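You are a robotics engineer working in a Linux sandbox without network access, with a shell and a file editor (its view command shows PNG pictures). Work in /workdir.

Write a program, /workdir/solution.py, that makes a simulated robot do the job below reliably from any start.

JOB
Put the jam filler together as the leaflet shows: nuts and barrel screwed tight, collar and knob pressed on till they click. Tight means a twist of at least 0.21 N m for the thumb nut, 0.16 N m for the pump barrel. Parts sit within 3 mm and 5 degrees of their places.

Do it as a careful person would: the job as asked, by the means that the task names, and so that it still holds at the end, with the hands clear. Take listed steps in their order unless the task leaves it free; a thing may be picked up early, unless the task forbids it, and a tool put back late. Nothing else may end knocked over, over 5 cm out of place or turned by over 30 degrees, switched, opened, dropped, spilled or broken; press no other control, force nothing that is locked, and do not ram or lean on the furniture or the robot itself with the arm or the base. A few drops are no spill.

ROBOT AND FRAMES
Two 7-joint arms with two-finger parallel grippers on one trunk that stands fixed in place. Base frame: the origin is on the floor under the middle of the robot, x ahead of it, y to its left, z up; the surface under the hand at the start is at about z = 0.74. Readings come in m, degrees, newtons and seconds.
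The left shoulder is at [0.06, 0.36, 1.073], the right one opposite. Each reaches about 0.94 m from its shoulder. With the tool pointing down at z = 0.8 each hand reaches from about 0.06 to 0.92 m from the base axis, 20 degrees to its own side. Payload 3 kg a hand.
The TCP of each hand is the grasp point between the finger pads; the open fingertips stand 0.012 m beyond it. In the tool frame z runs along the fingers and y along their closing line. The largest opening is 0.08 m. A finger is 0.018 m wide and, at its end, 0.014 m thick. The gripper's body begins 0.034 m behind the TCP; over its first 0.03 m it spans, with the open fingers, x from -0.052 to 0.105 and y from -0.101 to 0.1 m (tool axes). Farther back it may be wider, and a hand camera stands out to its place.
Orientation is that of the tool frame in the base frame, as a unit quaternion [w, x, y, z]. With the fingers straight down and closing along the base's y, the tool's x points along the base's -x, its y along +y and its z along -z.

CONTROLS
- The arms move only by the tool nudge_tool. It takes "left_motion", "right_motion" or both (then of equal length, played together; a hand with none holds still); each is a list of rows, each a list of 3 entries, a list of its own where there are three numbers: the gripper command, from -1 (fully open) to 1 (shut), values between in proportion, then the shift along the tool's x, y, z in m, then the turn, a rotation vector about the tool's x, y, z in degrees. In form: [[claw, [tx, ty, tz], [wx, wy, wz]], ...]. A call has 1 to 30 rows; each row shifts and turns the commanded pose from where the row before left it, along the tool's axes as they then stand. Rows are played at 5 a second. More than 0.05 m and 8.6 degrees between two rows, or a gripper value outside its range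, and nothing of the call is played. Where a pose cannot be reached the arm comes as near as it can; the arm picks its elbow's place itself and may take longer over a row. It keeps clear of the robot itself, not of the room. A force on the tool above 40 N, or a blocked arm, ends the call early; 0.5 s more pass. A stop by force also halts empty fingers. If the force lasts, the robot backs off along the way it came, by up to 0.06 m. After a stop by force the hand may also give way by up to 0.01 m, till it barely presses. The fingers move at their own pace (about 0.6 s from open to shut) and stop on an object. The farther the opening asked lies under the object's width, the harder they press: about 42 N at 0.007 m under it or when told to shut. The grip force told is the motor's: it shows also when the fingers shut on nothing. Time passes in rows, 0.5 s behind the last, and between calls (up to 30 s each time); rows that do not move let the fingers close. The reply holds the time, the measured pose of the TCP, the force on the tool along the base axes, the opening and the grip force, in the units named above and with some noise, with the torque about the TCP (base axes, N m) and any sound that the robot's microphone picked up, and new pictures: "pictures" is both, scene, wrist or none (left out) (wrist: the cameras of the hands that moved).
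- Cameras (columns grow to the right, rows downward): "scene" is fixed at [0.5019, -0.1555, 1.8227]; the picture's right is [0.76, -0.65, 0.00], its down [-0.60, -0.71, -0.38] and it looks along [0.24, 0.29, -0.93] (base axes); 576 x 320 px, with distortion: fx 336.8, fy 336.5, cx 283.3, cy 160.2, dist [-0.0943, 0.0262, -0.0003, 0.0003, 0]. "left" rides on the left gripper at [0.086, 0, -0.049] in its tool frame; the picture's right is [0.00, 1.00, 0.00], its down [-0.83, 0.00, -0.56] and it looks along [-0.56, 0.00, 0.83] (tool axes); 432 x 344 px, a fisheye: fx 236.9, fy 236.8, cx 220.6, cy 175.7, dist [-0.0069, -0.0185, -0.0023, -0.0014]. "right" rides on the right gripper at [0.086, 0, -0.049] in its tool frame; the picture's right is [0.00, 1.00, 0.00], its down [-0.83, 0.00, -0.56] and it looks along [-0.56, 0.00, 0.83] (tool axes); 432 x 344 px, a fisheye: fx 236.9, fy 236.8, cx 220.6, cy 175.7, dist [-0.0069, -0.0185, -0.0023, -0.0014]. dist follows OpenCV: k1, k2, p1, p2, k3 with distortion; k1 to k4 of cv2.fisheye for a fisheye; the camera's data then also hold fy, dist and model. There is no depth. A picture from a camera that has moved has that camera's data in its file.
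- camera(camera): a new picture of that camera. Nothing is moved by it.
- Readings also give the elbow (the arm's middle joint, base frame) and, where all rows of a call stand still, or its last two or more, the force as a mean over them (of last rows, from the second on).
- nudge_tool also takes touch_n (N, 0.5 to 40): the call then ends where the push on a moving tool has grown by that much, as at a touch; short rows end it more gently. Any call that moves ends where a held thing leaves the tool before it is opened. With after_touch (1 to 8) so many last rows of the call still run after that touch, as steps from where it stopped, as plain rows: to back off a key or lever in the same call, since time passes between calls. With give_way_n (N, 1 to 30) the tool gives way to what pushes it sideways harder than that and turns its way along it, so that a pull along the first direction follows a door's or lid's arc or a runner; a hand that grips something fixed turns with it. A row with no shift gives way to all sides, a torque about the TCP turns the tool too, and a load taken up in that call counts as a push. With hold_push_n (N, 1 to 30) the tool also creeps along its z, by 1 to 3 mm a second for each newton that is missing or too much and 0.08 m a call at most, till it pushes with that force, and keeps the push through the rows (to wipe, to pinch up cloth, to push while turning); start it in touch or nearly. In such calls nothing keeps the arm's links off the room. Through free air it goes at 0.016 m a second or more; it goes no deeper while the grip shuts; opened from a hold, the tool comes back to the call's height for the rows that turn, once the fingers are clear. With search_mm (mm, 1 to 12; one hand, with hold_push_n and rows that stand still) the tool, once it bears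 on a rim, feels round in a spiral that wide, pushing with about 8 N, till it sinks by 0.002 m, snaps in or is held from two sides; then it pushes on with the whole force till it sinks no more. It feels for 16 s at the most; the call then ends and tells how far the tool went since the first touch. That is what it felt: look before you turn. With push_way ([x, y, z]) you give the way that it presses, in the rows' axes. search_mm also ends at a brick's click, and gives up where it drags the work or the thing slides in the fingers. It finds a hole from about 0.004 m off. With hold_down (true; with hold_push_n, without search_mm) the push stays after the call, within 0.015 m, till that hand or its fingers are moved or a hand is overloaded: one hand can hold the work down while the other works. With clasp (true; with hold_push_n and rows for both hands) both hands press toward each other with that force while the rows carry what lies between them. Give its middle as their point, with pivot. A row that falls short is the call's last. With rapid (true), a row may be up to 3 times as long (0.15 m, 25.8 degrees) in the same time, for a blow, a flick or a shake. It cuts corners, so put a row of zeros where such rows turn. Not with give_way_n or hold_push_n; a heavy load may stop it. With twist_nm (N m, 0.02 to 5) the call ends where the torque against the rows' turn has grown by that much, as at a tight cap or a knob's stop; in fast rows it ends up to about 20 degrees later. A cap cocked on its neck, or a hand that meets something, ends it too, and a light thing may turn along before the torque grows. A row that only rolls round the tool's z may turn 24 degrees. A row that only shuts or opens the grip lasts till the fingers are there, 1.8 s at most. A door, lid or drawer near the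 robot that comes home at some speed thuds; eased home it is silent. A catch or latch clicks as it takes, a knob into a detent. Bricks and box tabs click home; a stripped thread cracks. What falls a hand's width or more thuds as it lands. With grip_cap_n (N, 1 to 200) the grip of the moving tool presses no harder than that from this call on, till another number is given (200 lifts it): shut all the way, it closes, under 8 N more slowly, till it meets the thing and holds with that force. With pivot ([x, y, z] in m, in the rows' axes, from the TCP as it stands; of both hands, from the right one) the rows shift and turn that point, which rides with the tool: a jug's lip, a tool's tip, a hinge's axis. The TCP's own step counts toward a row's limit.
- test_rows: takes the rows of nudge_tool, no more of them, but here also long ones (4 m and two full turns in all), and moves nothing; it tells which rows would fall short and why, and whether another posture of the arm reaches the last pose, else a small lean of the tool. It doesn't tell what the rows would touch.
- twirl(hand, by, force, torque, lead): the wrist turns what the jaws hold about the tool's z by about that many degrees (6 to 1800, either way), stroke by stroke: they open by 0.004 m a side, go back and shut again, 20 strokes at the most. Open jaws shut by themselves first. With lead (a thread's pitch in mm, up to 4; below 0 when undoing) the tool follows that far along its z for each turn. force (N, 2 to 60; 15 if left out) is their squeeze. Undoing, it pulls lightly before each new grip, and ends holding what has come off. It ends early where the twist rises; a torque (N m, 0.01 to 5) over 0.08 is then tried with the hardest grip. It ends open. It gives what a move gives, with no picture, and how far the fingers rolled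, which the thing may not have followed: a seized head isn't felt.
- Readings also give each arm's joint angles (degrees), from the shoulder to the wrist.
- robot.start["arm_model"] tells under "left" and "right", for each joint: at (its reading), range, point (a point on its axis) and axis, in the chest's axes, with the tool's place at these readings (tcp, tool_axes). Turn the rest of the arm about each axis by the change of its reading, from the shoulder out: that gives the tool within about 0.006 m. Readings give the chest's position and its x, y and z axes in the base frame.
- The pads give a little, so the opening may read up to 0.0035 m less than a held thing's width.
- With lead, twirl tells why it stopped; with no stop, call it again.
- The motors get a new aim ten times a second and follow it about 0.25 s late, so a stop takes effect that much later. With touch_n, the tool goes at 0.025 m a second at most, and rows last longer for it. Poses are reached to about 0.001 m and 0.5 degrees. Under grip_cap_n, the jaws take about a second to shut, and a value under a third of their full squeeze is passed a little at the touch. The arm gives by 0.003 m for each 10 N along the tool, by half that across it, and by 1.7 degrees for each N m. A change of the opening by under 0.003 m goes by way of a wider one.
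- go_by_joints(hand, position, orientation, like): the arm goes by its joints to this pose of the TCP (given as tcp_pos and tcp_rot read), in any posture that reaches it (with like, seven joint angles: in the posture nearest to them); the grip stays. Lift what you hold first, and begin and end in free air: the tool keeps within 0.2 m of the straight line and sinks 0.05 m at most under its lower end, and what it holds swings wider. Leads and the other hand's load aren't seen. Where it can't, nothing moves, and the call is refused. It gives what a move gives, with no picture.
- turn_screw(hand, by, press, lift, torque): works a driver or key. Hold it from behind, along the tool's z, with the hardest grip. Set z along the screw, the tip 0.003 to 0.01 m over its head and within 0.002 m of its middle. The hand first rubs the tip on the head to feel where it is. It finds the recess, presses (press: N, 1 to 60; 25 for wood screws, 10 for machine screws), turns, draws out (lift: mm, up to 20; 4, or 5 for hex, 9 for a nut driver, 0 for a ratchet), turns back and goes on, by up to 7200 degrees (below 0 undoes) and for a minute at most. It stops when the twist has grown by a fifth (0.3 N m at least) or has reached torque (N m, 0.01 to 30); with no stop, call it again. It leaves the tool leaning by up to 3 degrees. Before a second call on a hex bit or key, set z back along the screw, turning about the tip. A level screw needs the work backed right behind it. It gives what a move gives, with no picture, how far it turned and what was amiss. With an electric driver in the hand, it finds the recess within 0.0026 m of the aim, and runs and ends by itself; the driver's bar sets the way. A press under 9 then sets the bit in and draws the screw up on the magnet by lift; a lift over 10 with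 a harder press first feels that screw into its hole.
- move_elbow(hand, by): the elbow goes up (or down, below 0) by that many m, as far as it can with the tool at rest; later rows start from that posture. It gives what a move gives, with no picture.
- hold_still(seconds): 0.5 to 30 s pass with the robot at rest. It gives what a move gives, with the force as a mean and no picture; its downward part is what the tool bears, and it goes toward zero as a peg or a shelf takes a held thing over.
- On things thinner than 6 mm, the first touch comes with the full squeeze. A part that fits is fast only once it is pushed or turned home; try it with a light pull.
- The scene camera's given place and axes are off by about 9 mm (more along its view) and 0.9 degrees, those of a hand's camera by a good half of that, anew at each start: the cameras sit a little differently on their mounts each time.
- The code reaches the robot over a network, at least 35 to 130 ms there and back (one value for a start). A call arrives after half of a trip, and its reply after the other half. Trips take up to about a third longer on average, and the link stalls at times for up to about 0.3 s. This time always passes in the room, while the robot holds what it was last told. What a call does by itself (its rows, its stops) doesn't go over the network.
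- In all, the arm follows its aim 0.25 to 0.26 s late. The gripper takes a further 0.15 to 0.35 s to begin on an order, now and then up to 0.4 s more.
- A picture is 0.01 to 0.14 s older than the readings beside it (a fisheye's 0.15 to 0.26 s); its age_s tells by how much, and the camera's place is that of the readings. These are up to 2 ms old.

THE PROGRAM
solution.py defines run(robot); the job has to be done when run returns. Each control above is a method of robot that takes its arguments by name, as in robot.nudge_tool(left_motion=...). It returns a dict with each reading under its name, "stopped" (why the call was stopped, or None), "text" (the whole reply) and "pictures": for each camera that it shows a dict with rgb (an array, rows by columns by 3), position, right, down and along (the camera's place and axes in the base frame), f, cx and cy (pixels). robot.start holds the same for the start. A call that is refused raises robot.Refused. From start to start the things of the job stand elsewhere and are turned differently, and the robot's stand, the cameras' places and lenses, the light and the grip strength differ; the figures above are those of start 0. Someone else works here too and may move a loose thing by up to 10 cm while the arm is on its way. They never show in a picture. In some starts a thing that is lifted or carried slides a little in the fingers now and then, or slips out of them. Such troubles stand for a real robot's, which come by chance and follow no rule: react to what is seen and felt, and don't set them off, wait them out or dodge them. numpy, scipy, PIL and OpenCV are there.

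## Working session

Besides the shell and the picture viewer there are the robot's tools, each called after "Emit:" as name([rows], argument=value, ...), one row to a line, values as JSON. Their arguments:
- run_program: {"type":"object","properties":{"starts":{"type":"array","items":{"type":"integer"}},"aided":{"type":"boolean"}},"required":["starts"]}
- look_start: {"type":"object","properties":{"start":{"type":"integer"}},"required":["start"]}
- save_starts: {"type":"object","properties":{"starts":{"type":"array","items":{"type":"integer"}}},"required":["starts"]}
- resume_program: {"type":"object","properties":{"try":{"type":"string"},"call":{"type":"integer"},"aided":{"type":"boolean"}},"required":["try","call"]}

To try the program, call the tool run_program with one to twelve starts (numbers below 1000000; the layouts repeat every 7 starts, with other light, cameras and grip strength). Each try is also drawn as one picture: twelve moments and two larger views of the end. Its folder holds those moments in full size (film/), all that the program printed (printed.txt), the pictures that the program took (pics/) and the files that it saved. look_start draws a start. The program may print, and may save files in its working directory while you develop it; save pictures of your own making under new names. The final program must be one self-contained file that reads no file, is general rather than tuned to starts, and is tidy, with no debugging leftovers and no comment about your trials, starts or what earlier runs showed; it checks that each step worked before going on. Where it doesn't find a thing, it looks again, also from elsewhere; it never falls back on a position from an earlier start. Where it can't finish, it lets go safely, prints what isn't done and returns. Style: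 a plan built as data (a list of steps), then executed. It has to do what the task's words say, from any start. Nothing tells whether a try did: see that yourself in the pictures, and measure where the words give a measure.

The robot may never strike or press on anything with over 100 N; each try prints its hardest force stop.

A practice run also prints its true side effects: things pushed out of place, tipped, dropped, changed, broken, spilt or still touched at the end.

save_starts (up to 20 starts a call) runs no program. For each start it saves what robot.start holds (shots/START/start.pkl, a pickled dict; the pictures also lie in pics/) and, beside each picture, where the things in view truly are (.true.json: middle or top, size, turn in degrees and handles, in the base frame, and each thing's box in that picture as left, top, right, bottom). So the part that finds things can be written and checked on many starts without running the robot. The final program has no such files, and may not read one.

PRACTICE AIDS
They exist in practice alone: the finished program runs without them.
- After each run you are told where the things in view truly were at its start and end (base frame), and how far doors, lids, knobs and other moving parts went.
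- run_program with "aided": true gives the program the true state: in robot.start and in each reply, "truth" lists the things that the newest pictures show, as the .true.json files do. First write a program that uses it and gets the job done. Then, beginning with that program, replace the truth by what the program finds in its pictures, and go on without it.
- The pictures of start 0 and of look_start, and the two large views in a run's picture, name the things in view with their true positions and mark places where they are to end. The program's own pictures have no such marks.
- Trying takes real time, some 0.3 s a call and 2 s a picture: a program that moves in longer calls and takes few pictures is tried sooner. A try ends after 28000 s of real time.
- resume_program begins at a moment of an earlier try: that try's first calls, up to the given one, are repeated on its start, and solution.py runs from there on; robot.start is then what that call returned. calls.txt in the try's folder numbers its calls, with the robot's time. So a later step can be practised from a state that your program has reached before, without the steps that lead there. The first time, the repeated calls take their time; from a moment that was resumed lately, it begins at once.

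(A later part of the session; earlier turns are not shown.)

```bash
cd /workdir && head -c 29000 src/e_handling.py
```

```text
# ---------------------------------------------------------------- handling things

@dataclass(frozen=True)
class Grip:
    """Where the pads' middle goes on a thing, its width there and the play of the open fingers (mm).

    At a pitch of 0 the fingers come from the thing's top, at 180 from its foot.
    """
    point: tuple
    width: float
    play: float = 9
    spins: tuple = (0,)
    pitches: tuple = tuple(range(-140, 141, 10))
    asides: tuple = (0,)
    depth: float = 3

    @property
    def opening(self):
        return round(self.width + 2 * self.play)

    @cached_property
    def holds(self):
        """The tool poses, in the thing's frame, that make this grip."""
        ways = [(tool_axes(spin, pitch), aside) for spin, pitch, aside in product(self.spins, self.pitches, self.asides)]
        return [frame((self.point + axes @ (0, aside, -self.depth)) * MM, axes) for axes, aside in ways]


ALL_ROUND = tuple(range(0, 360, 15))
SPINS = np.array([frame(axes=turn(UP * spin)) for spin in ALL_ROUND])
FROM_FOOT = tuple(range(90, 271, 10))
GRIPS = {
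    "block": [Grip((0, 0, 19), 48, 11, spins=(0, 180), pitches=(0,))],
    "nut": [Grip((0, 0, 11), 28), Grip((0, 0, 12), 28, depth=5), Grip((0, 0, 10), 28, pitches=FROM_FOOT, depth=9)],
    "nozzle": [Grip((0, 0, 31), 18.4, 7), Grip((0, 0, 29), 18.4, 7, depth=7.5)],
    "barrel": [Grip((0, 0, 60), 27.8), Grip((0, 0, 35), 35.6), Grip((0, 0, 13), 27.8, pitches=FROM_FOOT)],
    "piston": [Grip((0, 0, 98), 7.9), Grip((0, 0, 14), 19.6, 7, pitches=FROM_FOOT, depth=7.5)],
    "collar": [Grip((0, 0, 13), 36.8), Grip((0, 0, 6), 36.8, pitches=FROM_FOOT, depth=5)],
    "knob": [Grip((0, 0, 23), 37), Grip((0, 0, 5), 16.6, pitches=FROM_FOOT, depth=4)],
    "cage": [Grip((0, 0, 29), 27.4), Grip((0, 0, 7), 27.4, pitches=FROM_FOOT)],
    "ball": [Grip((0, 0, 9), 18, 6, depth=7.5)],
    "hopper": [Grip((0, 0, 88), 3.2, 8, pitches=(0, 10, 20, -20, 40), asides=(-46.4, 46.4)),
               Grip((0, 0, 10), 35.4, pitches=FROM_FOOT)],
    "lid": [Grip((0, 0, 27), 23)],
}
NEVER = -np.inf
MEETING = np.array([0.62, 0, TABLE + 0.28])
VIEWPOINTS = ((0, 0), (-80, 15), (60, 15))


def sweep(shape, poses, every=3):
    return np.vstack([apply(pose, shape.skin[::every]) for pose in poses])


def spins_of(thing):
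    """The turns about its own axis that leave a thing as it is."""
    return SPINS[:1] if thing.kind in ("base", "block") else SPINS


def drawn_back(tool, by):
    return tool @ frame((0, 0, -by))


class Worker:
    """Both arms at work on the scene."""

    def __init__(self, robot):
        self.arms = self.left, self.right = Arm(robot, "left"), Arm(robot, "right")
        self.scene = Scene()
        self.reserved = np.zeros((0, 3))
        self.tried = Counter()

    def other(self, arm):
        return self.left if arm is self.right else self.right

    # ------------------------------------------------------------ getting about

    @staticmethod
    def room(arm, pose, cloud, floor=TABLE):
        """How near a hand and its load come to a cloud or to a height."""
        shapes = [(HAND, pose), (arm.fingers, pose)] + ([(arm.load.shape, pose @ arm.load.offset)] if arm.load else [])
        return min(min(clearance(shape, at, cloud), lowest(shape, at) - floor) for shape, at in shapes)

    def route(self, arm, goal):
        """Poses that lead to a goal over what lies between; a load goes slowly and no higher than need be."""
        cloud = self.scene.cloud(arm.load)
        step, climb = (0.018, 0.016) if arm.load else (0.036, 0.022)
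        floor = TABLE + (0.008 if arm.load else 0.033 if apart(arm.pose, goal) < 0.08 else 0.088)
        level = [arm.pose] + arm.line(arm.pose, shifted(goal, UP * (arm.pose - goal)[2, 3]), step)
        rows = np.arange(len(level))
        slopes = climb * np.maximum(np.abs(rows[:, None] - rows) - 1, 0)
        needed = np.full(len(level), min(arm.pose[2, 3], goal[2, 3]))
        needed[[0, -1]] = arm.pose[2, 3], goal[2, 3]
        while needed.max() < 1.17:
            heights = (needed - slopes).max(1)
            across = [arm.within_reach(shifted(pose, UP * (height - pose[2, 3])), 6 * MM)
                      for pose, height in zip(level, heights)]
            blocked = np.array([self.room(arm, pose, cloud, floor) < 0.012 for pose in across])
            if not blocked.any():
                up = arm.line(arm.pose, shifted(level[0], UP * (heights[0] - level[0][2, 3])), climb)
                down = arm.line(shifted(goal, UP * (heights[-1] - goal[2, 3])), goal, climb)
                ends = [[arm.within_reach(pose, MM) for pose in leg] for leg in (up, down)]
                return ends[0] + across[1:] + ends[1]
            needed[blocked] = heights[blocked] + 0.012
        raise Setback("there is no clear way for the hand")

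    def withdraw(self, arm):
        if apart(arm.pose, arm.rest) > 0.03:
            arm.follow(self.route(arm, arm.rest))

    def travel(self, arm, goal):
        self.withdraw(self.other(arm))
        arm.follow(self.route(arm, goal))

    def with_room(self, arm, pose):
        """The pose, raised as far as is needed to leave room round the hand."""
        cloud = self.scene.cloud(arm.load)
        while self.room(arm, pose, cloud) < 0.015:
            pose = arm.within_reach(shifted(pose, 0.01 * UP), 0.01)
        return pose

    def view(self, arm, target, distance, winding=0.0, lean=0.0):
        self.travel(arm, self.with_room(arm, arm.vantage(target, distance, winding, lean)))
        return arm.look()

    def views(self, target, distance):
        """Pictures of a place from three sides, by the nearer hand unless one is loaded."""
        arm = max(self.arms, key=lambda arm: (arm.load is not None, -length(target - arm.shoulder)))
        return [self.view(arm, target, distance, *viewpoint) for viewpoint in VIEWPOINTS]

    def locate(self, thing):
        """Looks for a lost thing, first round where it was last seen and then all along the counter."""
        scene = self.scene
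        last = ground(apply(thing.last_pose, thing.shape.middle))
        along = [np.array([scene.front + 0.22, y, TABLE]) for y in (0.55, 0.3, 0.05, -0.2)]
        best = 0.0, None
        for target in [last] + sorted(along, key=lambda target: length(target - last)):
            pictures = self.views(target, 0.27)
            trace("LOST", thing.name, pictures[0].number, target, [(t['centre'], t['yaw'], t['tilt']) for t in DEV['truth'] if KIND.get(t['name']) == thing.kind])  #DEV
            scene.refresh(pictures)
            if thing.kind not in RESTS:
                if scene.find(thing, pictures):
                    return
                continue
            for place in scene.suspects(thing, pictures, target):
                close = self.views(place, 0.15 + thing.shape.radius)
                best = max([best] + scene.hunt(thing, close, place, 0.03), key=first)
                trace("CLOSE", thing.name, close[0].number, place, best[0])  #DEV
                if best[0] > 0.75:
                    break
            if best[0] > 0.75:
                break
        merit, pose = best
        if merit < 0.48:
            raise Setback(f"the {thing.name} is nowhere to be seen")
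        if thing.kind != "block":
            pose = frame(pose[:3, 3], attitude(bearing(pose[:3, 2]), tilt_of(pose)))
        log("LOCATED", thing, pose, merit, pictures[0])  #DEV
        thing.found(pose, merit)

    # ------------------------------------------------------------ choosing a hold

    @staticmethod
    def ease(arm, tool, widths, clouds=None, leeway=0.0):
        """How much room and reach a hand has on coming down to a pose; NEVER if too little.

        The clouds are the things around and the thing itself; without them only the counter counts.
        """
        lean, askew = 180 - tilt_of(tool), abs(tool[2, 1])
        if lean > 52 + 4 * leeway / MM or askew > 0.25:
            return NEVER
        winding, slack = arm.winding(tool), min(arm.slack(tool), arm.slack(shifted(tool, 0.04 * UP)))
        if not -180 < winding < 95 or slack < 4 * MM - leeway:
            return NEVER
        shut, wide = (fingers(round(width)) for width in widths)
        body, tips = lowest(HAND, tool) - TABLE, lowest(wide, tool) - TABLE
        for rise in (0, 0.015, 0.03, 0.05, 0.08):
            pose = shifted(tool, rise * UP)
            if clouds:
                body = min(body, *[clearance(HAND, pose, cloud) for cloud in clouds])
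                tips = min(tips, *[clearance(shape, pose, clouds[0], 5 * MM) for shape in (wide, shut)[:1 if rise else 2]])
            if body < 4 * MM - leeway or tips < 0.7 * MM - leeway:
                return NEVER
        room = (min(body, 0.015) + min(tips, 0.004) + min(slack, 0.012) / 2) / MM
        return room - 0.1 * lean - 10 * askew - 0.015 * abs(winding)

    def easiest(self, arm, thing, pose, hold, widths, cloud, leeway=0.0):
        """The ease and pose of the best way to have this hold on a thing at a pose."""
        clouds = cloud, apply(pose, thing.shape.skin)
        hopes = [(self.ease(arm, tool, widths, None, leeway), tool) for tool in pose @ spins_of(thing) @ hold]
        best = NEVER, None
        for hope, tool in sorted(hopes, key=first, reverse=True):
            if hope > best[0] + 0.3:
                best = max(best, (self.ease(arm, tool, widths, clouds, leeway), tool), key=first)
        return best

    def ways(self, thing, pose, grips, ignored=(), among=None):
        """The ease and tool pose of every arm, grip and hold that works on a thing at a pose."""
        cloud = self.scene.cloud(thing, *ignored)
        cloud = cloud[within(cloud, pose[None, :3, 3], 0.3)]
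        found = {(arm, grip, index): self.easiest(arm, thing, pose, hold, (grip.width, grip.opening), cloud)
                 for arm in self.arms for grip in grips for index, hold in enumerate(grip.holds)
                 if among is None or (arm, grip, index) in among}
        return {key: way for key, way in found.items() if way[0] > NEVER}

    def choose(self, thing, goal, grips, ignored=()):
        """The arm, grip and hold that serve best both where a thing is and where it is to go."""
        here = self.ways(thing, thing.pose, grips, ignored)
        there = self.ways(thing, goal, grips, ignored, here)
        merits = {key: here[key][0] + there[key][0] - 12 * grips.index(key[1]) - 3 * self.tried[key] for key in there}
        if not merits:
            return None
        key = max(merits, key=merits.get)
        self.tried[key] += 1
        trace("choose", thing.name, key[0].side, grips.index(key[1]), merits[key], round(key[0].winding(here[key][1])), round(length(split(here[key][1], 0)[1])), round(length(split(there[key][1], 0)[1])))  #DEV
        return key[0], key[1], inverse(thing.pose) @ here[key][1]

    def make_way(self, thing, goal, grips):
        """Chooses a hold, first putting small things aside if there is none without that."""
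        choice = self.choose(thing, goal, grips)
        if choice is None:
            choice = self.choose(thing, goal, grips, self.scene.small())
            if choice is not None:
                self.clear_for(thing, choice[1], [pose @ choice[2] for pose in (thing.pose, goal)])
        return choice

    def tool_for(self, arm, goal):
        """The best tool pose that has the load at a goal, or None."""
        thing, width = arm.load, arm.opening / MM + 1
        ease, tool = self.easiest(arm, thing, goal, inverse(thing.offset), (width, width + 11),
                                  self.scene.cloud(thing), 2.5 * MM)
        return tool if ease > NEVER else None

    # ------------------------------------------------------------ taking and leaving

    def check(self, thing, *pictures):
        """Measures a resting thing anew; if it has gone, the step has to start over."""
        if not any([self.scene.confirm(thing, picture) for picture in pictures]):
            thing.root.lose()
            raise Setback(f"the {thing.root.name} is not where it was")

    @staticmethod
    def shut_on(arm, thing, grip):
        arm.grip(0)
        if not max(1, grip.width - 4.5) < arm.opening / MM < grip.width + 2:
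            raise Setback(f"the fingers missed the {thing.name}")

    def seize(self, arm, thing, grip, hold):
        """Comes down over a thing, looking twice on the way, and shuts the fingers on it."""
        arm.claw = 1 - grip.opening * MM / 0.04
        self.travel(arm, shifted(thing.pose @ hold, 0.045 * UP))
        self.check(thing, arm.look())
        arm.settle(shifted(thing.pose @ hold, 0.045 * UP), 3 * MM)
        if arm.feel(thing.pose @ hold, 4, 4 * MM) and apart(arm.pose, thing.pose @ hold) > 3.5 * MM:
            raise Setback(f"the fingers met something on their way to the {thing.name}")
        self.check(thing, arm.look())
        arm.settle(thing.pose @ hold, 0.8 * MM, 3)
        self.shut_on(arm, thing, grip)

    @staticmethod
    def take_up(arm, thing, hold):
        """Notes that a thing now rides in the fingers, which have centred it between them."""
        error = apply(inverse(thing.pose @ hold), arm.pose[:3, 3])
        thing.last_pose = thing.pose
        thing.carrier, thing.offset = arm, frame(-error * (1, 0, 1)) @ inverse(hold)
        arm.load, thing.views, thing.fitted, thing.merit = thing, [], False, 1.0

    def pick(self, thing, arm, grip, hold):
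        self.seize(arm, thing, grip, hold)
        self.take_up(arm, thing, hold)

    @staticmethod
    def keep_hold(arm):
        if not arm.holding:
            raise Setback(f"the {arm.load.name} has slipped out of the fingers")

    def deliver(self, arm, tool):
        """Carries the load to a pose and measures how it sits, for it may have slid or turned on the way."""
        self.travel(arm, arm.within_reach(shifted(tool, 0.03 * UP), 3 * MM))
        above, early = arm.pose, arm.look()
        self.keep_hold(arm)
        arm.move(arm.within_reach(tool, MM), 0.012)
        late = arm.look()
        self.keep_hold(arm)
        thing, tool = arm.load, arm.pose
        pictures = [early.carried(tool @ inverse(above)), late]
        pose, quality = fit(thing.shape, thing.pose, pictures, (1, 0.3, 0.5, 0.3, 0.5, 0.4), tool)
        shifts = np.array(list(product(np.arange(-14, 14.1), [0], np.arange(-8, 22.1)))) * MM @ tool[:3, :3].T
        starts = [scan(thing.shape, spun(thing.pose, pitch, tool[:3, 3], tool[:3, 1]), pictures, shifts)
                  for pitch in (0, -8, 8, -16, 16, -26, 26)]
        for start, _ in starts[:1] + sorted(starts[1:], key=lambda start: -start[1])[:2]:
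            slid = fit(thing.shape, start, pictures, (3, 0.3, 3, 0.3, 3, 0.4), tool)
            pose, quality = slid if slid[1] > quality + 0.1 else (pose, quality)
        log("held", thing, pose, quality, late)  #DEV
        if quality < 0.35:
            raise Setback(f"the {thing.name} is not to be seen in the fingers")
        thing.pose = pose
        return early, late

    @staticmethod
    def let_go(arm, play=6 * MM, way=0.04 * UP):
        """Opens the fingers and takes them away."""
        arm.grip(arm.opening + 2 * play)
        if arm.load:
            arm.load.attach(None)
            arm.load = None
        arm.move(arm.within_reach(shifted(arm.pose, way), MM), 0.012)

    def fetch(self, thing, goal, detours=2):
        """Gets a thing into a hand that can take it to a goal; returns the arm and its pose there."""
        if thing.carrier not in self.arms:
            choice = self.make_way(thing, goal, GRIPS[thing.kind])
            if choice is not None:
                self.pick(thing, *choice)
        arm = thing.carrier
        tool = self.tool_for(arm, goal) if arm in self.arms else None
        if tool is not None:
            return arm, tool
        if not detours:
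            raise Setback(f"no hand can take the {thing.name} to its place")
        if arm in self.arms:
            self.set_aside(arm)
        else:
            self.restand(thing, goal)
        return self.fetch(thing, goal, detours - 1)

    def put_down(self, thing, goal):
        """Takes a thing to another place on the counter."""
        arm, tool = self.fetch(thing, goal, 0)
        self.deliver(arm, shifted(tool, 0.022 * UP))
        tool = shifted(tool, UP * (TABLE - lowest(thing.shape, tool @ thing.offset)))
        arm.feel(shifted(tool, -3 * MM * UP), 2, 2 * MM)
        self.keep_hold(arm)
        self.let_go(arm)
        thing.pose = shifted(goal, (thing.middle - apply(goal, thing.shape.middle)) * (1, 1, 0))

    # ------------------------------------------------------------ making room

    def places(self, thing, near, tilt, swept=(), count=8):
        """Poses on bare parts of the counter, well apart and off the swept clouds; roomy and near ones first."""
        taken = np.vstack([self.scene.cloud(thing), self.reserved, *swept])[:, :2]
        footprint = apply(rested(thing.shape, np.zeros(3), 0, tilt), thing.shape.corners)[:, :2]
        radius = float(np.linalg.norm(footprint, axis=1).max())
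        spread = self.scene.cloud()[:, 1]
        spots = np.array([(x, y, TABLE) for x in np.arange(self.scene.front + max(radius + 0.025, 0.05), 0.9, 0.01)
                          for y in np.arange(min(spread.min(), -0.2) - 0.03, max(spread.max(), 0.5) + 0.03, 0.01)])
        room = cKDTree(taken).query(spots[:, :2])[0] - radius
        order = np.argsort(np.linalg.norm(spots - near, axis=1) - 6 * np.minimum(room, 0.05))
        chosen = []
        for spot in spots[order][room[order] > 0.012]:
            if len(chosen) < count and all(length(spot - other) > 0.04 for other in chosen):
                chosen.append(spot)
        yaws = range(0, 360, 45) if tilt % 180 else (0,)
        return [rested(thing.shape, spot, yaw, tilt) for spot in chosen for yaw in yaws]

    def set_aside(self, arm):
        """Frees a hand by putting its load down, the right way up if that can be done."""
        thing = arm.load
        goals = [thing.last_pose] if thing.kind == "block" else []
        for tilt in RESTS[thing.kind]:
            goals += self.places(thing, ground(thing.middle), tilt)
        for goal in goals:
            if self.tool_for(arm, goal) is not None:
                return self.put_down(thing, goal)
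        raise Setback(f"there is no room to put the {thing.name} down")

    def clear_away(self, swept, spared=None, margin=0.012):
        """Puts aside the small things that lie in a swept cloud."""
        for thing in self.scene.small():
            if thing is not spared and clearance(thing.shape, thing.pose, swept) < margin:
                arm = self.right if thing.name in RACK else self.left
                goals = [goal for goal in self.places(thing, ground(thing.middle), 0, [swept], 30)
                         if arm.slack(frame(goal[:3, 3] + 0.02 * UP, FINGERS_DOWN)) > 0.015]
                if not goals:
                    raise Setback(f"there is no room to put the {thing.name} aside")
                trace("aside", thing.name, thing.place, goals[0][:3, 3])  #DEV
                self.put_down(thing, goals[0])

    def clear_for(self, thing, grip, tools):
        """Puts aside what is in the way of a hand that comes down to these poses."""
        tools = [shifted(tool, rise * UP) for tool in tools for rise in (0, 0.03)]
        self.clear_away(np.vstack([sweep(shape, tools) for shape in (HAND, fingers(grip.opening))]), thing, 0.005)

    def drag(self, thing, grips, by, result):
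        """Slides a thing along the counter by a handle."""
        choice = self.make_way(thing, shifted(thing.pose, by), grips)
        if choice is None:
            raise Setback(f"the {thing.name} is out of reach")
        arm, grip, hold = choice
        self.seize(arm, thing, grip, hold)
        arm.feel(shifted(arm.pose, by), 30, 5 * MM)
        self.let_go(arm, 0.012)
        thing.pose, thing.views = result, []
        if not self.scene.find(thing, [self.view(arm, thing.middle, 0.24)]):
            thing.lose()
            raise Setback(f"the {thing.name} is not where it was drawn to")

    # ------------------------------------------------------------ changing the hold

    def restand(self, thing, goal):
        """Puts a thing where, and the way up that, a hand can take it on to its goal."""
        upright, *others = RESTS[thing.kind]
        spot = self.stopover(thing, goal, upright)
        if spot is None and abs(tilt_of(thing.pose) - upright) > 30:
            spot = self.turn_over(thing, upright)
        for tilt in others:
            if spot is None and tilt < tilt_of(thing.pose) + 10:
                spot = self.stopover(thing, goal, tilt)
        if spot is None:
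            raise Setback(f"no hand can take the {thing.name} to its place")
        self.put_down(thing, spot)

    def stopover(self, thing, goal, tilt):
        """A pose on the counter that one hold can bring a thing to and another take it on from, or None."""
        grips = GRIPS[thing.kind]
        start = self.ways(thing, thing.pose, grips, self.scene.small()).keys()
        end = self.ways(thing, goal, grips).keys()
        best, choice = NEVER, None
        for pose in self.places(thing, np.array([self.scene.front + 0.1, 0, TABLE]), tilt, count=4 if tilt else 12):
            there = self.ways(thing, pose, grips, among=start | end)
            merit = sum(max((there[key][0] for key in side & there.keys()), default=NEVER) for side in (start, end))
            if merit > best:
                best, choice = merit, pose
        trace("stopover", thing.name, tilt, choice is not None and choice[:3, 3], best)  #DEV
        return choice

    def meeting(self, giver, given, taken):
        """The merit and pose of a thing between the hands, with these holds on it, that suit the wrists best."""
        across = unit(given[:3, 2] - taken[:3, 2])
        side = unit(np.cross(across, given[:3, 1]))
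        axes = turn(UP * 90 * (1 + giver.outward)) @ np.array([side, across, np.cross(side, across)])
        best = NEVER, None
        for roll in ALL_ROUND:
            pose = frame(axes=turn((0, roll, 0)) @ axes)
            pose = shifted(pose, MEETING - apply(pose, (given + taken)[:3, 3] / 2))
            tools = (giver, pose @ given), (self.other(giver), pose @ taken)
            if all(tool[2, 2] < 0.02 and abs(tool[0, 2]) < 0.3 and -170 < arm.winding(tool) < 130 for arm, tool in tools):
                best = max(best, (-sum(tool[2, 2] + 0.01 * abs(arm.winding(tool)) for arm, tool in tools), pose), key=first)
        return best

    def takeover(self, thing, giver, given, width, offers):
        """The best of the other hand's offers to take a thing that is so held: merit, grip, hold, meeting."""
        steps = (0, 0.015, 0.03, 0.06)
        leaving = [drawn_back(given, by) for by in steps]
        cloud = np.vstack([sweep(HAND, leaving, 2), sweep(fingers(round(width)), [given], 1),
                           sweep(fingers(round(width) + 12), leaving, 1)])
        best = NEVER, None, None, None
        for (arm, grip, index), spin in product(offers, (0, 90, 180, 270)):
            if arm is not giver:
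                taken = frame(axes=turn(UP * (bearing(given[:3, 1]) + spin))) @ grip.holds[index]
                coming = [drawn_back(taken, by) for by in steps]
                tips = min(clearance(fingers(round(grip.width)), taken, cloud),
                           *[clearance(fingers(grip.opening), tool, cloud) for tool in coming])
                body = min(clearance(HAND, tool, cloud) for tool in coming) if tips > 2 * MM else 0
                if body > 6 * MM:
                    comfort, pose = self.meeting(giver, given, taken)
                    merit = (min(tips, 0.006) + body / 2) / MM + comfort + offers[arm, grip, index][0] / 2
                    best = max(best, (merit, grip, taken, pose), key=first)
        return best

    def turn_over(self, thing, tilt):
        """Passes a thing from hand to hand so that it can be put down at a tilt; returns where, or None."""
        grips = GRIPS[thing.kind]
        spots, offers = {}, {}
        for arm in self.arms:
            for spot in self.places(thing, np.array([self.scene.front + 0.1, 0.1 * arm.outward, TABLE]), tilt):
                found = {key: way for key, way in self.ways(thing, spot, grips).items() if key[0] is arm}
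                if len(found) >= 3:
                    spots[arm] = spot
                    offers.update(sorted(found.items(), key=lambda item: -item[1][0])[:6])
                    break
        picks = self.ways(thing, thing.pose, grips) or self.ways(thing, thing.pose, grips, self.scene.small())
        merits = {key: ease + self.takeover(thing, key[0], inverse(thing.pose) @ tool, key[1].width, offers)[0]
                  for key, (ease, tool) in sorted(picks.items(), key=lambda item: -item[1][0])[:16]}
        if max(merits.values(), default=NEVER) == NEVER:
            return None
        giver, grip, _ = key = max(merits, key=merits.get)
        given = inverse(thing.pose) @ picks[key][1]
        trace("turn over", thing.name, giver.side, grips.index(grip), merits[key], round(length(split(picks[key][1], 0)[1])))  #DEV
        self.clear_for(thing, grip, [picks[key][1]])
        self.pick(thing, giver, grip, given)
        self.deliver(giver, self.takeover(thing, giver, given, grip.width, offers)[3] @ given)
        self.hand_over(giver, *self.takeover(thing, giver, inverse(thing.offset), grip.width, offers)[1:])
        return spots[self.other(giver)]

    def hand_over(self, giver, grip, hold, meeting):
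        thing, taker = giver.load, self.other(giver)
        if meeting is None:
            raise Setback(f"the {thing.name} cannot change hands as it is held")
        self.travel(giver, meeting @ inverse(thing.offset))
        taker.claw = 1 - grip.opening * MM / 0.04
        tool = thing.pose @ hold
        trace("meet", [(a.side, round(a.winding(t)), t[:3, 2].round(2)) for a, t in ((giver, giver.pose), (taker, tool))])  #DEV
        taker.follow(self.route(taker, drawn_back(tool, 0.14)))
        leaver = taker
        try:
            taker.move(drawn_back(tool, 0.04), 0.015)
            taker.settle(drawn_back(tool, 0.04), MM, 2)
            taker.look()  #DEV
            if taker.feel(tool, 4, 4 * MM) or apart(taker.pose, tool) > 5 * MM:
                raise Setback(f"the {taker.side} hand does not get at the {thing.name}")
            taker.settle(tool, 0.8 * MM, 3)
            self.shut_on(taker, thing, grip)
            self.take_up(taker, thing, hold)
            leaver, giver.load = giver, None
        finally:
            self.let_go(leaver, way=-0.14 * leaver.pose[:3, 2])
            self.withdraw(leaver)
```

```bash
cd /workdir && tail -c +29001 src/e_handling.py; echo ------; cat src/z_dev.py
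```

```text
------


# ---------------------------------------------------------------- development aids
import pickle, base64, time, traceback
np.set_printoptions(suppress=True, precision=4, linewidth=250)
KIND = {'filler base':'base','pump block':'block','jam nozzle':'nozzle','valve cage':'cage','valve ball':'ball','jam hopper':'hopper','hopper lid':'lid','piston':'piston','thumb nut':'nut','pump barrel':'barrel','barrel collar':'collar','pump knob':'knob','draining board':'board'}
DEV = {'calls': 0, 'time': 0.0, 'truth': [], 'pics': 0, 'worker': None, 'step': 0, 'shots': []}
def trace(*a):
    with open('log.txt', 'a') as f:
        print(f"{DEV['time']:6.1f}", *[round(x, 3) if isinstance(x, float) else x for x in a], file=f)
def show(p): return f"{(p[:3,3]*1e3).round(1)} yaw {bearing(p[:3,0]):.1f} lean {swing(UP,p[:3,2])[:2].round(1)}"
def log(tag, thing, pose, quality, picture):
    mid = apply(pose, thing.shape.middle)
    c = [t for t in DEV['truth'] if KIND.get(t['name']) == thing.kind]
    e = ''
    if c:
        t = min(c, key=lambda t: length(t['centre'] - mid)); e = f"err {((mid - t['centre'])*1e3).round(1)} tyaw {t['yaw']} ttilt {t['tilt']}"
    d = ((pose[:3,3]-thing.place)*1e3).round(1) if thing.known else ''
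    if tag != 'weigh' and (tag != 'found' or quality > 0.4):
        trace('  ', tag, thing.name, f"q {quality:.2f} pic {getattr(picture,'number',None)}", show(pose), 'd', d, e)
def state_of(w):
    cname = lambda c: None if c is None else getattr(c, 'name', None) or c.side
    return {'things': {n: (cname(t.carrier), None if t.offset is None else t.offset.tolist(), t.fitted) for n, t in w.scene.things.items()},
            'arms': {a.side: (a.mount.tolist(), a.claw, cname(a.load)) for a in w.arms}, 'front': w.scene.front, 'step': DEV['step'], 'calls': DEV['calls']}
def restore(w, s):
    by = {**w.scene.things, 'left': w.left, 'right': w.right, None: None}
    for n, (c, o, f) in s['things'].items():
        t = w.scene[n]; t.carrier, t.offset, t.fitted = by[c], None if o is None else np.array(o), f
    for a in w.arms:
        m, a.claw, l = s['arms'][a.side]; a.mount, a.load = np.array(m), by[l]
    w.scene.front = s['front']; DEV['calls'] = s['calls']; DEV['step'] = s['step']
def mark(w, name):
    if not DEV.get('fresh'): w.left.pause()
    open(f"state_{DEV['step']}{name and '_'+name}.txt", 'w').write(repr(state_of(w)))
    trace('MARK', DEV['step'], name, 'call', DEV['calls'])
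class Stop(Exception): pass
def prepare(w, done):
    DEV['worker'] = w
    if STATE:
        restore(w, STATE)
    for n, s in enumerate(PLAN):
        if n < DEV['step'] or n in SKIP:
            done.add(s)
            if s.seat: w.scene[s.seat.part].finished = True
    if 'experiment' in globals():
        experiment(w); raise Stop()
def begin(w, number, title):
    if number > LAST: raise Stop()
    DEV['step'] = number
    trace('=====', number, title); mark(w, '')
_look = Arm.look
def look(self):
    p = _look(self); p.number = DEV['pics']; DEV['pics'] += 1
    w = DEV['worker']
    pickle.dump({'side': self.side, 'pose': self.pose, 'opening': self.opening, 'state': state_of(w), 'data': {**DEV['data'], 'rgb': cv2.imencode('.png', DEV['data']['rgb'])[1]}, 'truth': DEV['truth']}, open(f'p{p.number}.pkl', 'wb'))
    return p
Arm.look = look
class Logged:
    def __init__(s, robot): s.r = robot; s.start = robot.start; s.Refused = robot.Refused
    def __getattr__(s, name):
        def call(**k):
            if DEV['time'] > DEV.get('limit', 2600): raise Stop()
            r = getattr(s.r, name)(**k); DEV['calls'] += 1
            if r.get('truth'): DEV['truth'] = r['truth']
            if name == 'camera':
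                DEV['data'] = r['pictures'][k['camera']]; return r
            if name == 'test_rows': return r
            if name == 'hold_still' and k['seconds'] == 0.5: DEV['time'] = r['time']; return r
            DEV['time'] = r['time']
            h = k.get('hand') or ('right' if 'right_motion' in k else 'left')
            if name == 'hold_still': h = DEV.get('hand', h)
            DEV['hand'] = h
            rows = k.get(h + '_motion', [])
            opts = {a: np.round(b, 2).tolist() for a, b in k.items() if 'motion' not in a and a != 'hand'}
            extra = [l for l in r['text'].split('\n') if l.strip() and not l.startswith(('time', 'left_', 'right_', 'chest', 'left joints', 'right joints'))]
            q = r[h + '_tcp_rot']; y, l = split(frame(axes=Rotation.from_quat([q[1], q[2], q[3], q[0]]).as_matrix()), 0)
            trace(f"#{DEV['calls']}", h[0], name if name != 'nudge_tool' else len(rows), opts or '', (np.array(r[h + '_tcp_pos']) * 1e3).round(1), f"y{y:.1f} t{length(l):.1f}", 'F', *r[h + '_force'], 'M', *r[h + '_moment'], 'w', round(r[h + '_grip_width'] * 1e3, 1), r[h + '_grasp_force'], *extra)
            return r
        return call
_run = run
def run(robot):
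    t0 = time.time()
    try: _run(robot)
    except Stop: print('stop')
    except Exception:
        trace(traceback.format_exc()); print(traceback.format_exc()[-600:])
    print('step', DEV['step'], 'time', DEV['time'], 'pics', DEV['pics'], 'real', round(time.time() - t0))
def tell(a, *names):
    T = DEV['truth']; B = [t for t in T if t['name'] == 'pump block']
    for t in T:
        if KIND.get(t['name']) in names and length(np.array(t['centre'][:2]) - a.pose[:2, 3]) < 0.07:
            rel = ''
            if B and t is not B[0]:
                rel = (apply(inverse(frame(np.array(B[0]['centre']) - 0.016 * UP, turn(UP * B[0]['yaw'])) @ frame((0, 0.009, 0))), t['centre']) / MM).round(1)
            trace('   TRUE', t['name'], t['centre'], t['yaw'], t['tilt'], t['foot_top_z'], rel)
def roll(a, by, step=12, **k):
    n = int(abs(by) / step + 0.99)
    a.call('nudge_tool', **{a.side + '_motion': [[a.claw, [0, 0, 0], [0, 0, by / n]]] * n}, **k)
```

```bash
cd /workdir && cat src/f_job.py
```

```text
# ---------------------------------------------------------------- getting ready

STUDS = [(82 * side, 25, 66) for side in SIDES]
SOCKETS = [(45 * side, -39, 16) for side in SIDES]
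CALIBRATION_VIEWS = ((0.23, 0, 0), (0.2, 75, 10), (0.16, -40, 15), (0.2, -95, 10), (0.2, -170, 25))


def calibrate_on_base(worker, arm):
    """Learns how a hand's camera sits from views of the base; returns the pictures."""
    scene, base = worker.scene, worker.scene["base"]
    pictures = [worker.view(arm, base.middle, *view) for view in CALIBRATION_VIEWS]
    before = arm.mount
    quality = calibrate(arm, base, pictures, scene.screens(base))
    trace("calibrated", arm.side, quality, arm.mount[:3, 3] / MM, turn_of(arm.mount))  #DEV
    if quality < 0.75:
        arm.mount = before
        raise Setback("the views of the base do not agree")
    return pictures


def survey(worker):
    """Finds the base, calibrates the left camera on it and finds everything else."""
    scene, arm = worker.scene, worker.left
    ahead = [np.array([arm.shoulder[0] + 0.74, y, TABLE]) for y in (0.45, -0.1, 0.17)]
    for viewpoint in VIEWPOINTS:
        pictures = [worker.view(arm, target, 0.36, *viewpoint) for target in ahead]
        if any(scene.find(scene["base"], [picture]) for picture in pictures[::-1]):
            break
    else:
        raise Setback("the base is not to be seen")
    pictures += calibrate_on_base(worker, arm)
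    scene.find_front(pictures)
    trace("front", scene.front)  #DEV
    for name in LOOSE[1:]:
        if not scene.find(scene[name], pictures):
            scene[name].last_pose = scene["base"].pose
            worker.locate(scene[name])
        if name == "board":
            scene.stock_board(pictures[1:3])


def calibrate_right(worker):
    worker.check(worker.scene["base"], worker.view(worker.left, worker.scene["base"].middle, 0.24))
    calibrate_on_base(worker, worker.right)


def work_place(scene):
    """Where the base is to stand: near the front, between both arms' reach and clear of the board."""
    board = apply(scene["board"].pose, scene["board"].shape.skin)
    pose = frame((scene.front + 0.13, 0.17, TABLE), turn(-70 * UP))
    while clearance(scene["base"].shape, pose, board, 0.04) < 0.03:
        pose = shifted(pose, (0, 0.005, 0))
    return pose


def towed(pose, stud, by):
    """The poses that the base passes through when a stud is drawn along and its other end trails."""
    stud = np.array([*stud[:2], 0]) * MM
    tail = -stud * 1.3
    poses = [pose]
    for _ in range(12):
        front, rear = apply(poses[-1], [stud, tail])
        poses.append(spun(shifted(poses[-1], by / 12), wrap(bearing(front + by / 12 - rear) - bearing(front - rear)),
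                          front + by / 12))
    return poses


def draw_base_in(worker):
    """Draws the base, by one stud and then the other, to where a hand can stand upright over it."""
    scene, base = worker.scene, worker.scene["base"]
    goal = work_place(scene)
    studs = np.array(STUDS) * MM
    heavy = np.vstack([apply(scene[name].pose, scene[name].shape.skin) for name in ("board", "block")])

    worker.reserved = np.vstack([sweep(base.shape, [base.pose, goal, goal @ frame((0, -0.06, 0))]),
                                 sweep(scene["block"].shape, block_way(worker))])
    doomed = [thing for thing in scene.small() if clearance(thing.shape, thing.pose, sweep(base.shape, [goal])) < 0.012]

    def off(pose):
        return np.linalg.norm(apply(pose, studs) - apply(goal, studs), axis=1)

    def cost(path):
        cramped = 0.012 - min(clearance(base.shape, pose, heavy) for pose in path[1:])
        in_way = [thing for thing in scene.small() if thing not in doomed
                  and clearance(thing.shape, thing.pose, sweep(base.shape, path[::3])) < 0.012]
        return off(path[-1]).sum() + 20 * max(0.0, cramped) + 0.05 * len(in_way)

    for _ in range(7):
        if off(base.pose).max() < 0.015:
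            return
        pulls = [(stud, share * (apply(goal, at) - apply(base.pose, at)) + (0, aside, 0))
                 for stud, at in zip(STUDS, studs) for share in (1, 0.5) for aside in (0, 0.015, 0.03)]
        stud, by = min(pulls, key=lambda pull: cost(towed(base.pose, *pull)))
        path = towed(base.pose, stud, by)
        trace("tow", stud, by, path[-1][:2, 3], bearing(path[-1][:3, 0]))  #DEV
        worker.clear_away(sweep(base.shape, path))
        across = bearing(by) - bearing(base.pose[:3, 0]) + 90
        grips = [Grip(stud, 8, 12, tuple(across + end + side * askew for end in (0, 180) for side in SIDES),
                      (-30, -20, -10, 0, 10, 20, 30)) for askew in (0, 20, 40, 60)]
        worker.drag(base, grips, by, path[-1])
    raise Setback("the base does not come to its place")


def block_way(worker):
    """The poses that the block passes on its way to where the left hand can lift it upright."""
    block, arm = worker.scene["block"], worker.left
    short = 0.012 - arm.slack(frame(block.place + 0.02 * UP, FINGERS_DOWN))
    by = -heading(arm.facing(block.place)) * (short + 5 * MM if short > 4 * MM else 0)
    return [shifted(block.pose, by * share) for share in np.linspace(0, 1, 8)]


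def draw_block_in(worker):
    """Draws the block within reach by one of its sockets."""
    block, arm = worker.scene["block"], worker.left
    for _ in range(3):
        path = block_way(worker)
        by = path[-1][:3, 3] - block.place
        if length(by) < MM:
            return
        sockets = sorted(SOCKETS, key=lambda at: length(apply(block.pose, np.array(at) * MM) - arm.shoulder))
        worker.clear_away(sweep(block.shape, path), margin=0.008)
        worker.drag(block, [Grip(socket, 19.6, 8, (90,), (0, 10, 20, 30)) for socket in sockets], by, path[-1])
    raise Setback("the block does not come within reach")


# ---------------------------------------------------------------- the leaflet's steps

@dataclass(frozen=True)
class Seat:
    """Where a part belongs on another and how it gets there, in millimetres along its own axis.

    It meets the other part when it is travel short of its place, and is let go rest short of it.
    """
    part: str
    on: str
    place: tuple
    travel: float
    rest: float = 0
    lying: bool = False
    snaps: bool = False
    sunk: bool = False

    def pose(self, scene, short=0.0):
        axes = FORWARDS if self.lying else np.eye(3)
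        return scene[self.on].pose @ frame(np.array(self.place) * MM, axes) @ frame(short * MM * UP)

    def settled(self, scene):
        """The part's pose once it is let go: one that lies in its socket sags a little."""
        return spun(self.pose(scene), 2.5 * self.lying, axis=scene[self.on].pose[:3, 0])

    def short(self, scene):
        """How far the part is believed to be from its place."""
        return apply(inverse(self.pose(scene)), scene[self.part].place)[2] / MM

    def fill(self, scene, short):
        """Notes that the part is in this seat."""
        part = scene[self.part]
        part.carrier, part.fitted = scene[self.on], True
        part.pose = self.pose(scene, short)


class Fitting:
    """A part in a hand on its way into its seat."""

    def __init__(self, worker, seat):
        self.worker, self.scene, self.seat = worker, worker.scene, seat
        self.part = self.scene[seat.part]
        self.arm, tool = worker.fetch(self.part, seat.pose(self.scene, seat.rest), 0 if self.part.fitted else 2)
        self.spin = inverse(seat.pose(self.scene, seat.rest)) @ tool @ self.part.offset
        self.arm.heard.clear()

    def tool(self, short):
        """The tool pose that has the part so many millimetres short of its place."""
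        return self.seat.pose(self.scene, short) @ self.spin @ inverse(self.part.offset)

    @property
    def done(self):
        if self.seat.snaps:
            return [sound for sound in self.arm.heard if sound in ("snap", "pop")][-1:] == ["snap"]
        return self.seat.short(self.scene) < self.seat.rest + 1.8

    def present(self):
        """Holds the part before its seat, with a fresh look at both."""
        early, late = self.worker.deliver(self.arm, self.tool(self.seat.travel + 20))
        if self.seat is not BLOCK:
            self.worker.check(self.scene["base"], early, late)
        self.arm.move(self.arm.within_reach(self.tool(self.seat.travel + 12), MM), 0.01)
        self.arm.settle(self.tool(self.seat.travel + 3), 0.8 * MM, 3)

    def insert(self):
        """Feels the part in, searching round where it catches; draws it back if it will not go."""
        arm, seat = self.arm, self.seat
        way = -seat.pose(self.scene)[:3, 2]
        touched = arm.feel(self.tool(seat.rest - 5), 4)
        trace("felt", touched, apply(inverse(seat.pose(self.scene)), self.part.place) / MM)  #DEV
        for _ in range(2):
            self.worker.keep_hold(arm)
            if self.done or not touched:
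                break
            if seat.snaps and seat.short(self.scene) < 3.5:
                arm.push(way, 18, 12)
            else:
                arm.push(way, 8, search_mm=3)
            trace("searched", apply(inverse(seat.pose(self.scene)), self.part.place) / MM)  #DEV
        self.worker.keep_hold(arm)
        if not (touched and self.done):
            arm.move(shifted(arm.pose, way * MM * (seat.short(self.scene) - seat.travel - 12)), 4 * MM)
            raise Setback(f"the {self.part.name} does not go in")

    def finish(self):
        self.worker.let_go(self.arm)
        self.seat.fill(self.scene, self.seat.rest)
        self.scene.touched()


def measure(worker, seat, expected, picture):
    """How far a picture shows a part to be short of its place; None if it is not in its seat."""
    scene = worker.scene
    if not scene.confirm(scene["base"], picture):
        return None
    if seat.sunk:
        mouth = apply(seat.pose(scene), rings([(2, 16), (4, 16)]) * MM)
        trace("mouth", np.median(picture.colours(picture.project(mouth)[None])[..., 0]))  #DEV
        return 0.0 if np.median(picture.colours(picture.project(mouth)[None])[..., 0]) > 0.17 else None
    pose, quality = scene.sound(scene[seat.part], seat.settled(scene), expected, seat.travel, picture)
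    tell(picture.arm, scene[seat.part].kind)  #DEV
    return apply(inverse(seat.settled(scene)), pose[:3, 3])[2] / MM if quality >= SEEN else None


def seat_views(worker, seat):
    """Pictures of a seat from one side after another."""
    target = apply(seat.pose(worker.scene), worker.scene[seat.part].shape.middle)
    return (worker.view(worker.left, target, 0.2, *viewpoint) for viewpoint in VIEWPOINTS)


def inspect(worker, seat, short, pictures):
    """Checks that a part is in its seat and no more than so far short; in doubt it looks from other sides."""
    part, measured = worker.scene[seat.part], []
    for picture in chain(pictures, seat_views(worker, seat)):
        measured += [found for found in [measure(worker, seat, short, picture)] if found is not None]
        trace("short", measured)  #DEV
        if measured and measured[-1] < short + 2.5:
            return seat.fill(worker.scene, short)
    if len(measured) < 2:
        part.lose()
        raise Setback(f"the {part.name} is not in its seat")
    seat.fill(worker.scene, np.median(measured))
    part.finished = False
    raise Setback(f"the {part.name} is {np.median(measured):.0f} mm short of its place")


def put_in(worker, seat):
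    """Puts a part in its seat, or pushes it on if it is part of the way in."""
    begun = worker.scene[seat.part].fitted
    if begun and not seat.snaps and seat.short(worker.scene) < seat.rest + 2.5:
        return
    fitting = Fitting(worker, seat)
    if not begun:
        fitting.present()
    fitting.insert()
    fitting.finish()
    inspect(worker, seat, seat.rest, [fitting.arm.look()])


def mount_block(worker, seat):
    """Looks at the base first, for the block will hide it, and lifts the block over it only from close by."""
    block, base = worker.scene["block"], worker.scene["base"]
    if block.carrier is None:
        draw_block_in(worker)
        worker.check(base, worker.view(worker.left, base.middle, 0.2))
        arm, tool = worker.fetch(block, seat.pose(worker.scene))
        beside = shifted(tool, base.pose[:3, :3] @ (0, 0.1, -0.018))
        worker.travel(arm, worker.with_room(arm, arm.within_reach(beside, 8 * MM)))
    put_in(worker, seat)


def drop_in(worker, seat):
    """Lets a part go just over the mouth of its seat, and looks whether it shows in there."""
    if not worker.scene[seat.part].fitted:
        fitting = Fitting(worker, seat)
        fitting.present()
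        fitting.arm.feel(fitting.tool(seat.rest), 2)
        trace("felt", apply(inverse(seat.pose(worker.scene)), fitting.part.place) / MM)  #DEV
        worker.keep_hold(fitting.arm)
        fitting.finish()
    inspect(worker, seat, 0, [])


def screw_in(worker, seat, twist, pitch):
    """Starts a part on its thread and turns it until it takes well over the twist that counts as tight."""
    put_in(worker, seat)
    scene, part = worker.scene, worker.scene[seat.part]
    for margin in (1.33, 1.15):
        choice = worker.make_way(part, part.pose, [replace(GRIPS[part.kind][0], pitches=(0,))])
        if choice is None:
            raise Setback(f"no hand can stand over the {part.name}")
        arm, grip, hold = choice
        worker.seize(arm, part, grip, hold)
        arm.roll(90, 8, hold_push_n=4)
        for _ in range(8):
            arm.call("twirl", hand=arm.side, by=1440, force=15, torque=margin * twist, lead=pitch)
            if arm.stopped or arm.pose[2, 3] < (seat.pose(scene, -2) @ hold)[2, 3]:
                break
        tight = "torque asked" in (arm.stopped or "")
        worker.let_go(arm)
        seat.fill(scene, 0)
        scene.touched()
        inspect(worker, seat, 0, [arm.look()])
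        if tight:
            return
    raise Setback(f"the {part.name} does not get tight")


def review(worker):
    """Looks the finished filler over; a part that has come out of place has its step done again."""
    picture = worker.view(worker.left, worker.scene["block"].middle + 0.03 * UP, 0.3, 0, 25)
    for seat in (LEFT_NOZZLE, RIGHT_NOZZLE, KNOB, HOPPER, LID):
        inspect(worker, seat, 0, [picture])


# ---------------------------------------------------------------- the plan

@dataclass(frozen=True)
class Step:
    title: str
    action: object
    seat: Seat = None
    details: tuple = ()

    def carry_out(self, worker):
        if self.seat is None:
            return self.action(worker)
        self.action(worker, self.seat, *self.details)
        worker.scene[self.seat.part].finished = True


BLOCK = Seat("block", "base", (0, 25, 39.5), 50)
LEFT_NUT = Seat("left nut", "block", (-82, 0, 31.8), 18, rest=8.5)
RIGHT_NUT = Seat("right nut", "block", (82, 0, 31.8), 18, rest=8.5)
LEFT_NOZZLE = Seat("left nozzle", "block", (-45, -24.5, 15.8), 18, lying=True)
RIGHT_NOZZLE = Seat("right nozzle", "block", (45, -24.5, 15.8), 18, lying=True)
BARREL = Seat("barrel", "block", (36, 0, 14.2), 18, rest=5)
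PISTON = Seat("piston", "barrel", (0, 0, 0), 75)
COLLAR = Seat("collar", "barrel", (0, 0, 67), 45, snaps=True)
KNOB = Seat("knob", "piston", (0, 0, 100.3), 12, snaps=True)
CAGE = Seat("cage", "block", (-36, 0, 14.2), 18)
BALL = Seat("ball", "cage", (0, 0, 20.3), 20, rest=20, sunk=True)
HOPPER = Seat("hopper", "block", (-36, 0, 31.8), 19)
LID = Seat("lid", "hopper", (0, 0, 92.2), 8)
NUT_THREAD, BARREL_THREAD = (0.21, 1.25), (0.16, 1.5)

PLAN = [
    Step("find the parts", survey),
    Step("calibrate the right camera", calibrate_right),
    Step("draw the base within reach", draw_base_in),
    Step("block onto the studs", mount_block, BLOCK),
    Step("left thumb nut screwed tight", screw_in, LEFT_NUT, NUT_THREAD),
    Step("right thumb nut screwed tight", screw_in, RIGHT_NUT, NUT_THREAD),
    Step("left nozzle into its socket", put_in, LEFT_NOZZLE),
    Step("right nozzle into its socket", put_in, RIGHT_NOZZLE),
    Step("pump barrel screwed tight", screw_in, BARREL, BARREL_THREAD),
    Step("piston into the barrel", put_in, PISTON),
    Step("collar pressed onto the barrel", put_in, COLLAR),
    Step("knob pressed onto the rod", put_in, KNOB),
    Step("valve cage into the blue ring", put_in, CAGE),
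    Step("valve ball into the cage", drop_in, BALL),
    Step("hopper over the cage", put_in, HOPPER),
    Step("lid onto the hopper", put_in, LID),
    Step("look the filler over", review),
]
SEATS = {step.seat.part: step.seat for step in PLAN if step.seat}
ATTEMPTS = 6


def free_hands(worker):
    """Notes what has slipped out of the fingers, and takes empty hands off whatever they are at."""
    for arm in worker.arms:
        arm.pause()
        if arm.load and not arm.holding:
            trace("DROPPED", arm.load.name, arm.load.middle)  #DEV
            arm.load.lose()
            arm.load = None
        if arm.load is None and apart(arm.pose, arm.rest) > 0.03:
            worker.let_go(arm)


def fell_in(worker, thing):
    """Whether a thing that was lost at its seat has landed in it."""
    scene, seat = worker.scene, SEATS.get(thing.name)
    if seat is None or not scene[seat.on].known or length((thing.last_pose - seat.pose(scene))[:2, 3]) > 0.03:
        return False
    found = [measure(worker, seat, seat.rest, picture) for picture in seat_views(worker, seat)]
    found = [short for short in found if short is not None]
    if len(found) > 1:
        seat.fill(scene, np.median(found))
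    return thing.known


def recover(worker, failures):
    """Gets ready for another try: finds what is lost, and after repeated failures gives up the hold."""
    free_hands(worker)
    things = worker.scene.things.values()
    for _ in things:
        lost = next((thing for thing in things if thing.lost), None)
        if lost and not fell_in(worker, lost):
            worker.locate(lost)
    for arm in worker.arms:
        if arm.load and failures % 2 == 0 and arm.load is not worker.scene["ball"]:
            worker.set_aside(arm)


def leave(worker, troubles):
    """Puts down what a hand still holds, and takes both hands clear of the counter."""
    for arm, action in product(worker.arms, (worker.set_aside, worker.withdraw)):
        try:
            if action == worker.withdraw or arm.load:
                action(arm)
        except troubles as trouble:
            print(f"leaving: {trouble}")


def run(robot):
    robot = Logged(robot)  #DEV
    worker, troubles = Worker(robot), (Setback, robot.Refused)
    done, failures, shaken = set(), Counter(), False
    prepare(worker, done)  #DEV

    def due():
        return [step for step in PLAN if not (worker.scene[step.seat.part].finished if step.seat else step in done)]

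    while due() and failures[due()[0]] < ATTEMPTS:
        step = due()[0]
        begin(worker, PLAN.index(step), step.title)  #DEV
        try:
            if shaken:
                recover(worker, failures[step])
            shaken = False
            step.carry_out(worker)
            done.add(step)
        except troubles as trouble:
            trace("SETBACK", trouble)  #DEV
            print(f"{step.title}: {trouble}")
            failures[step] += 1
            shaken = True
    if shaken:
        free_hands(worker)
    leave(worker, troubles)
    print("not done: " + "; ".join(step.title for step in due()) if due() else "the jam filler is put together")
```

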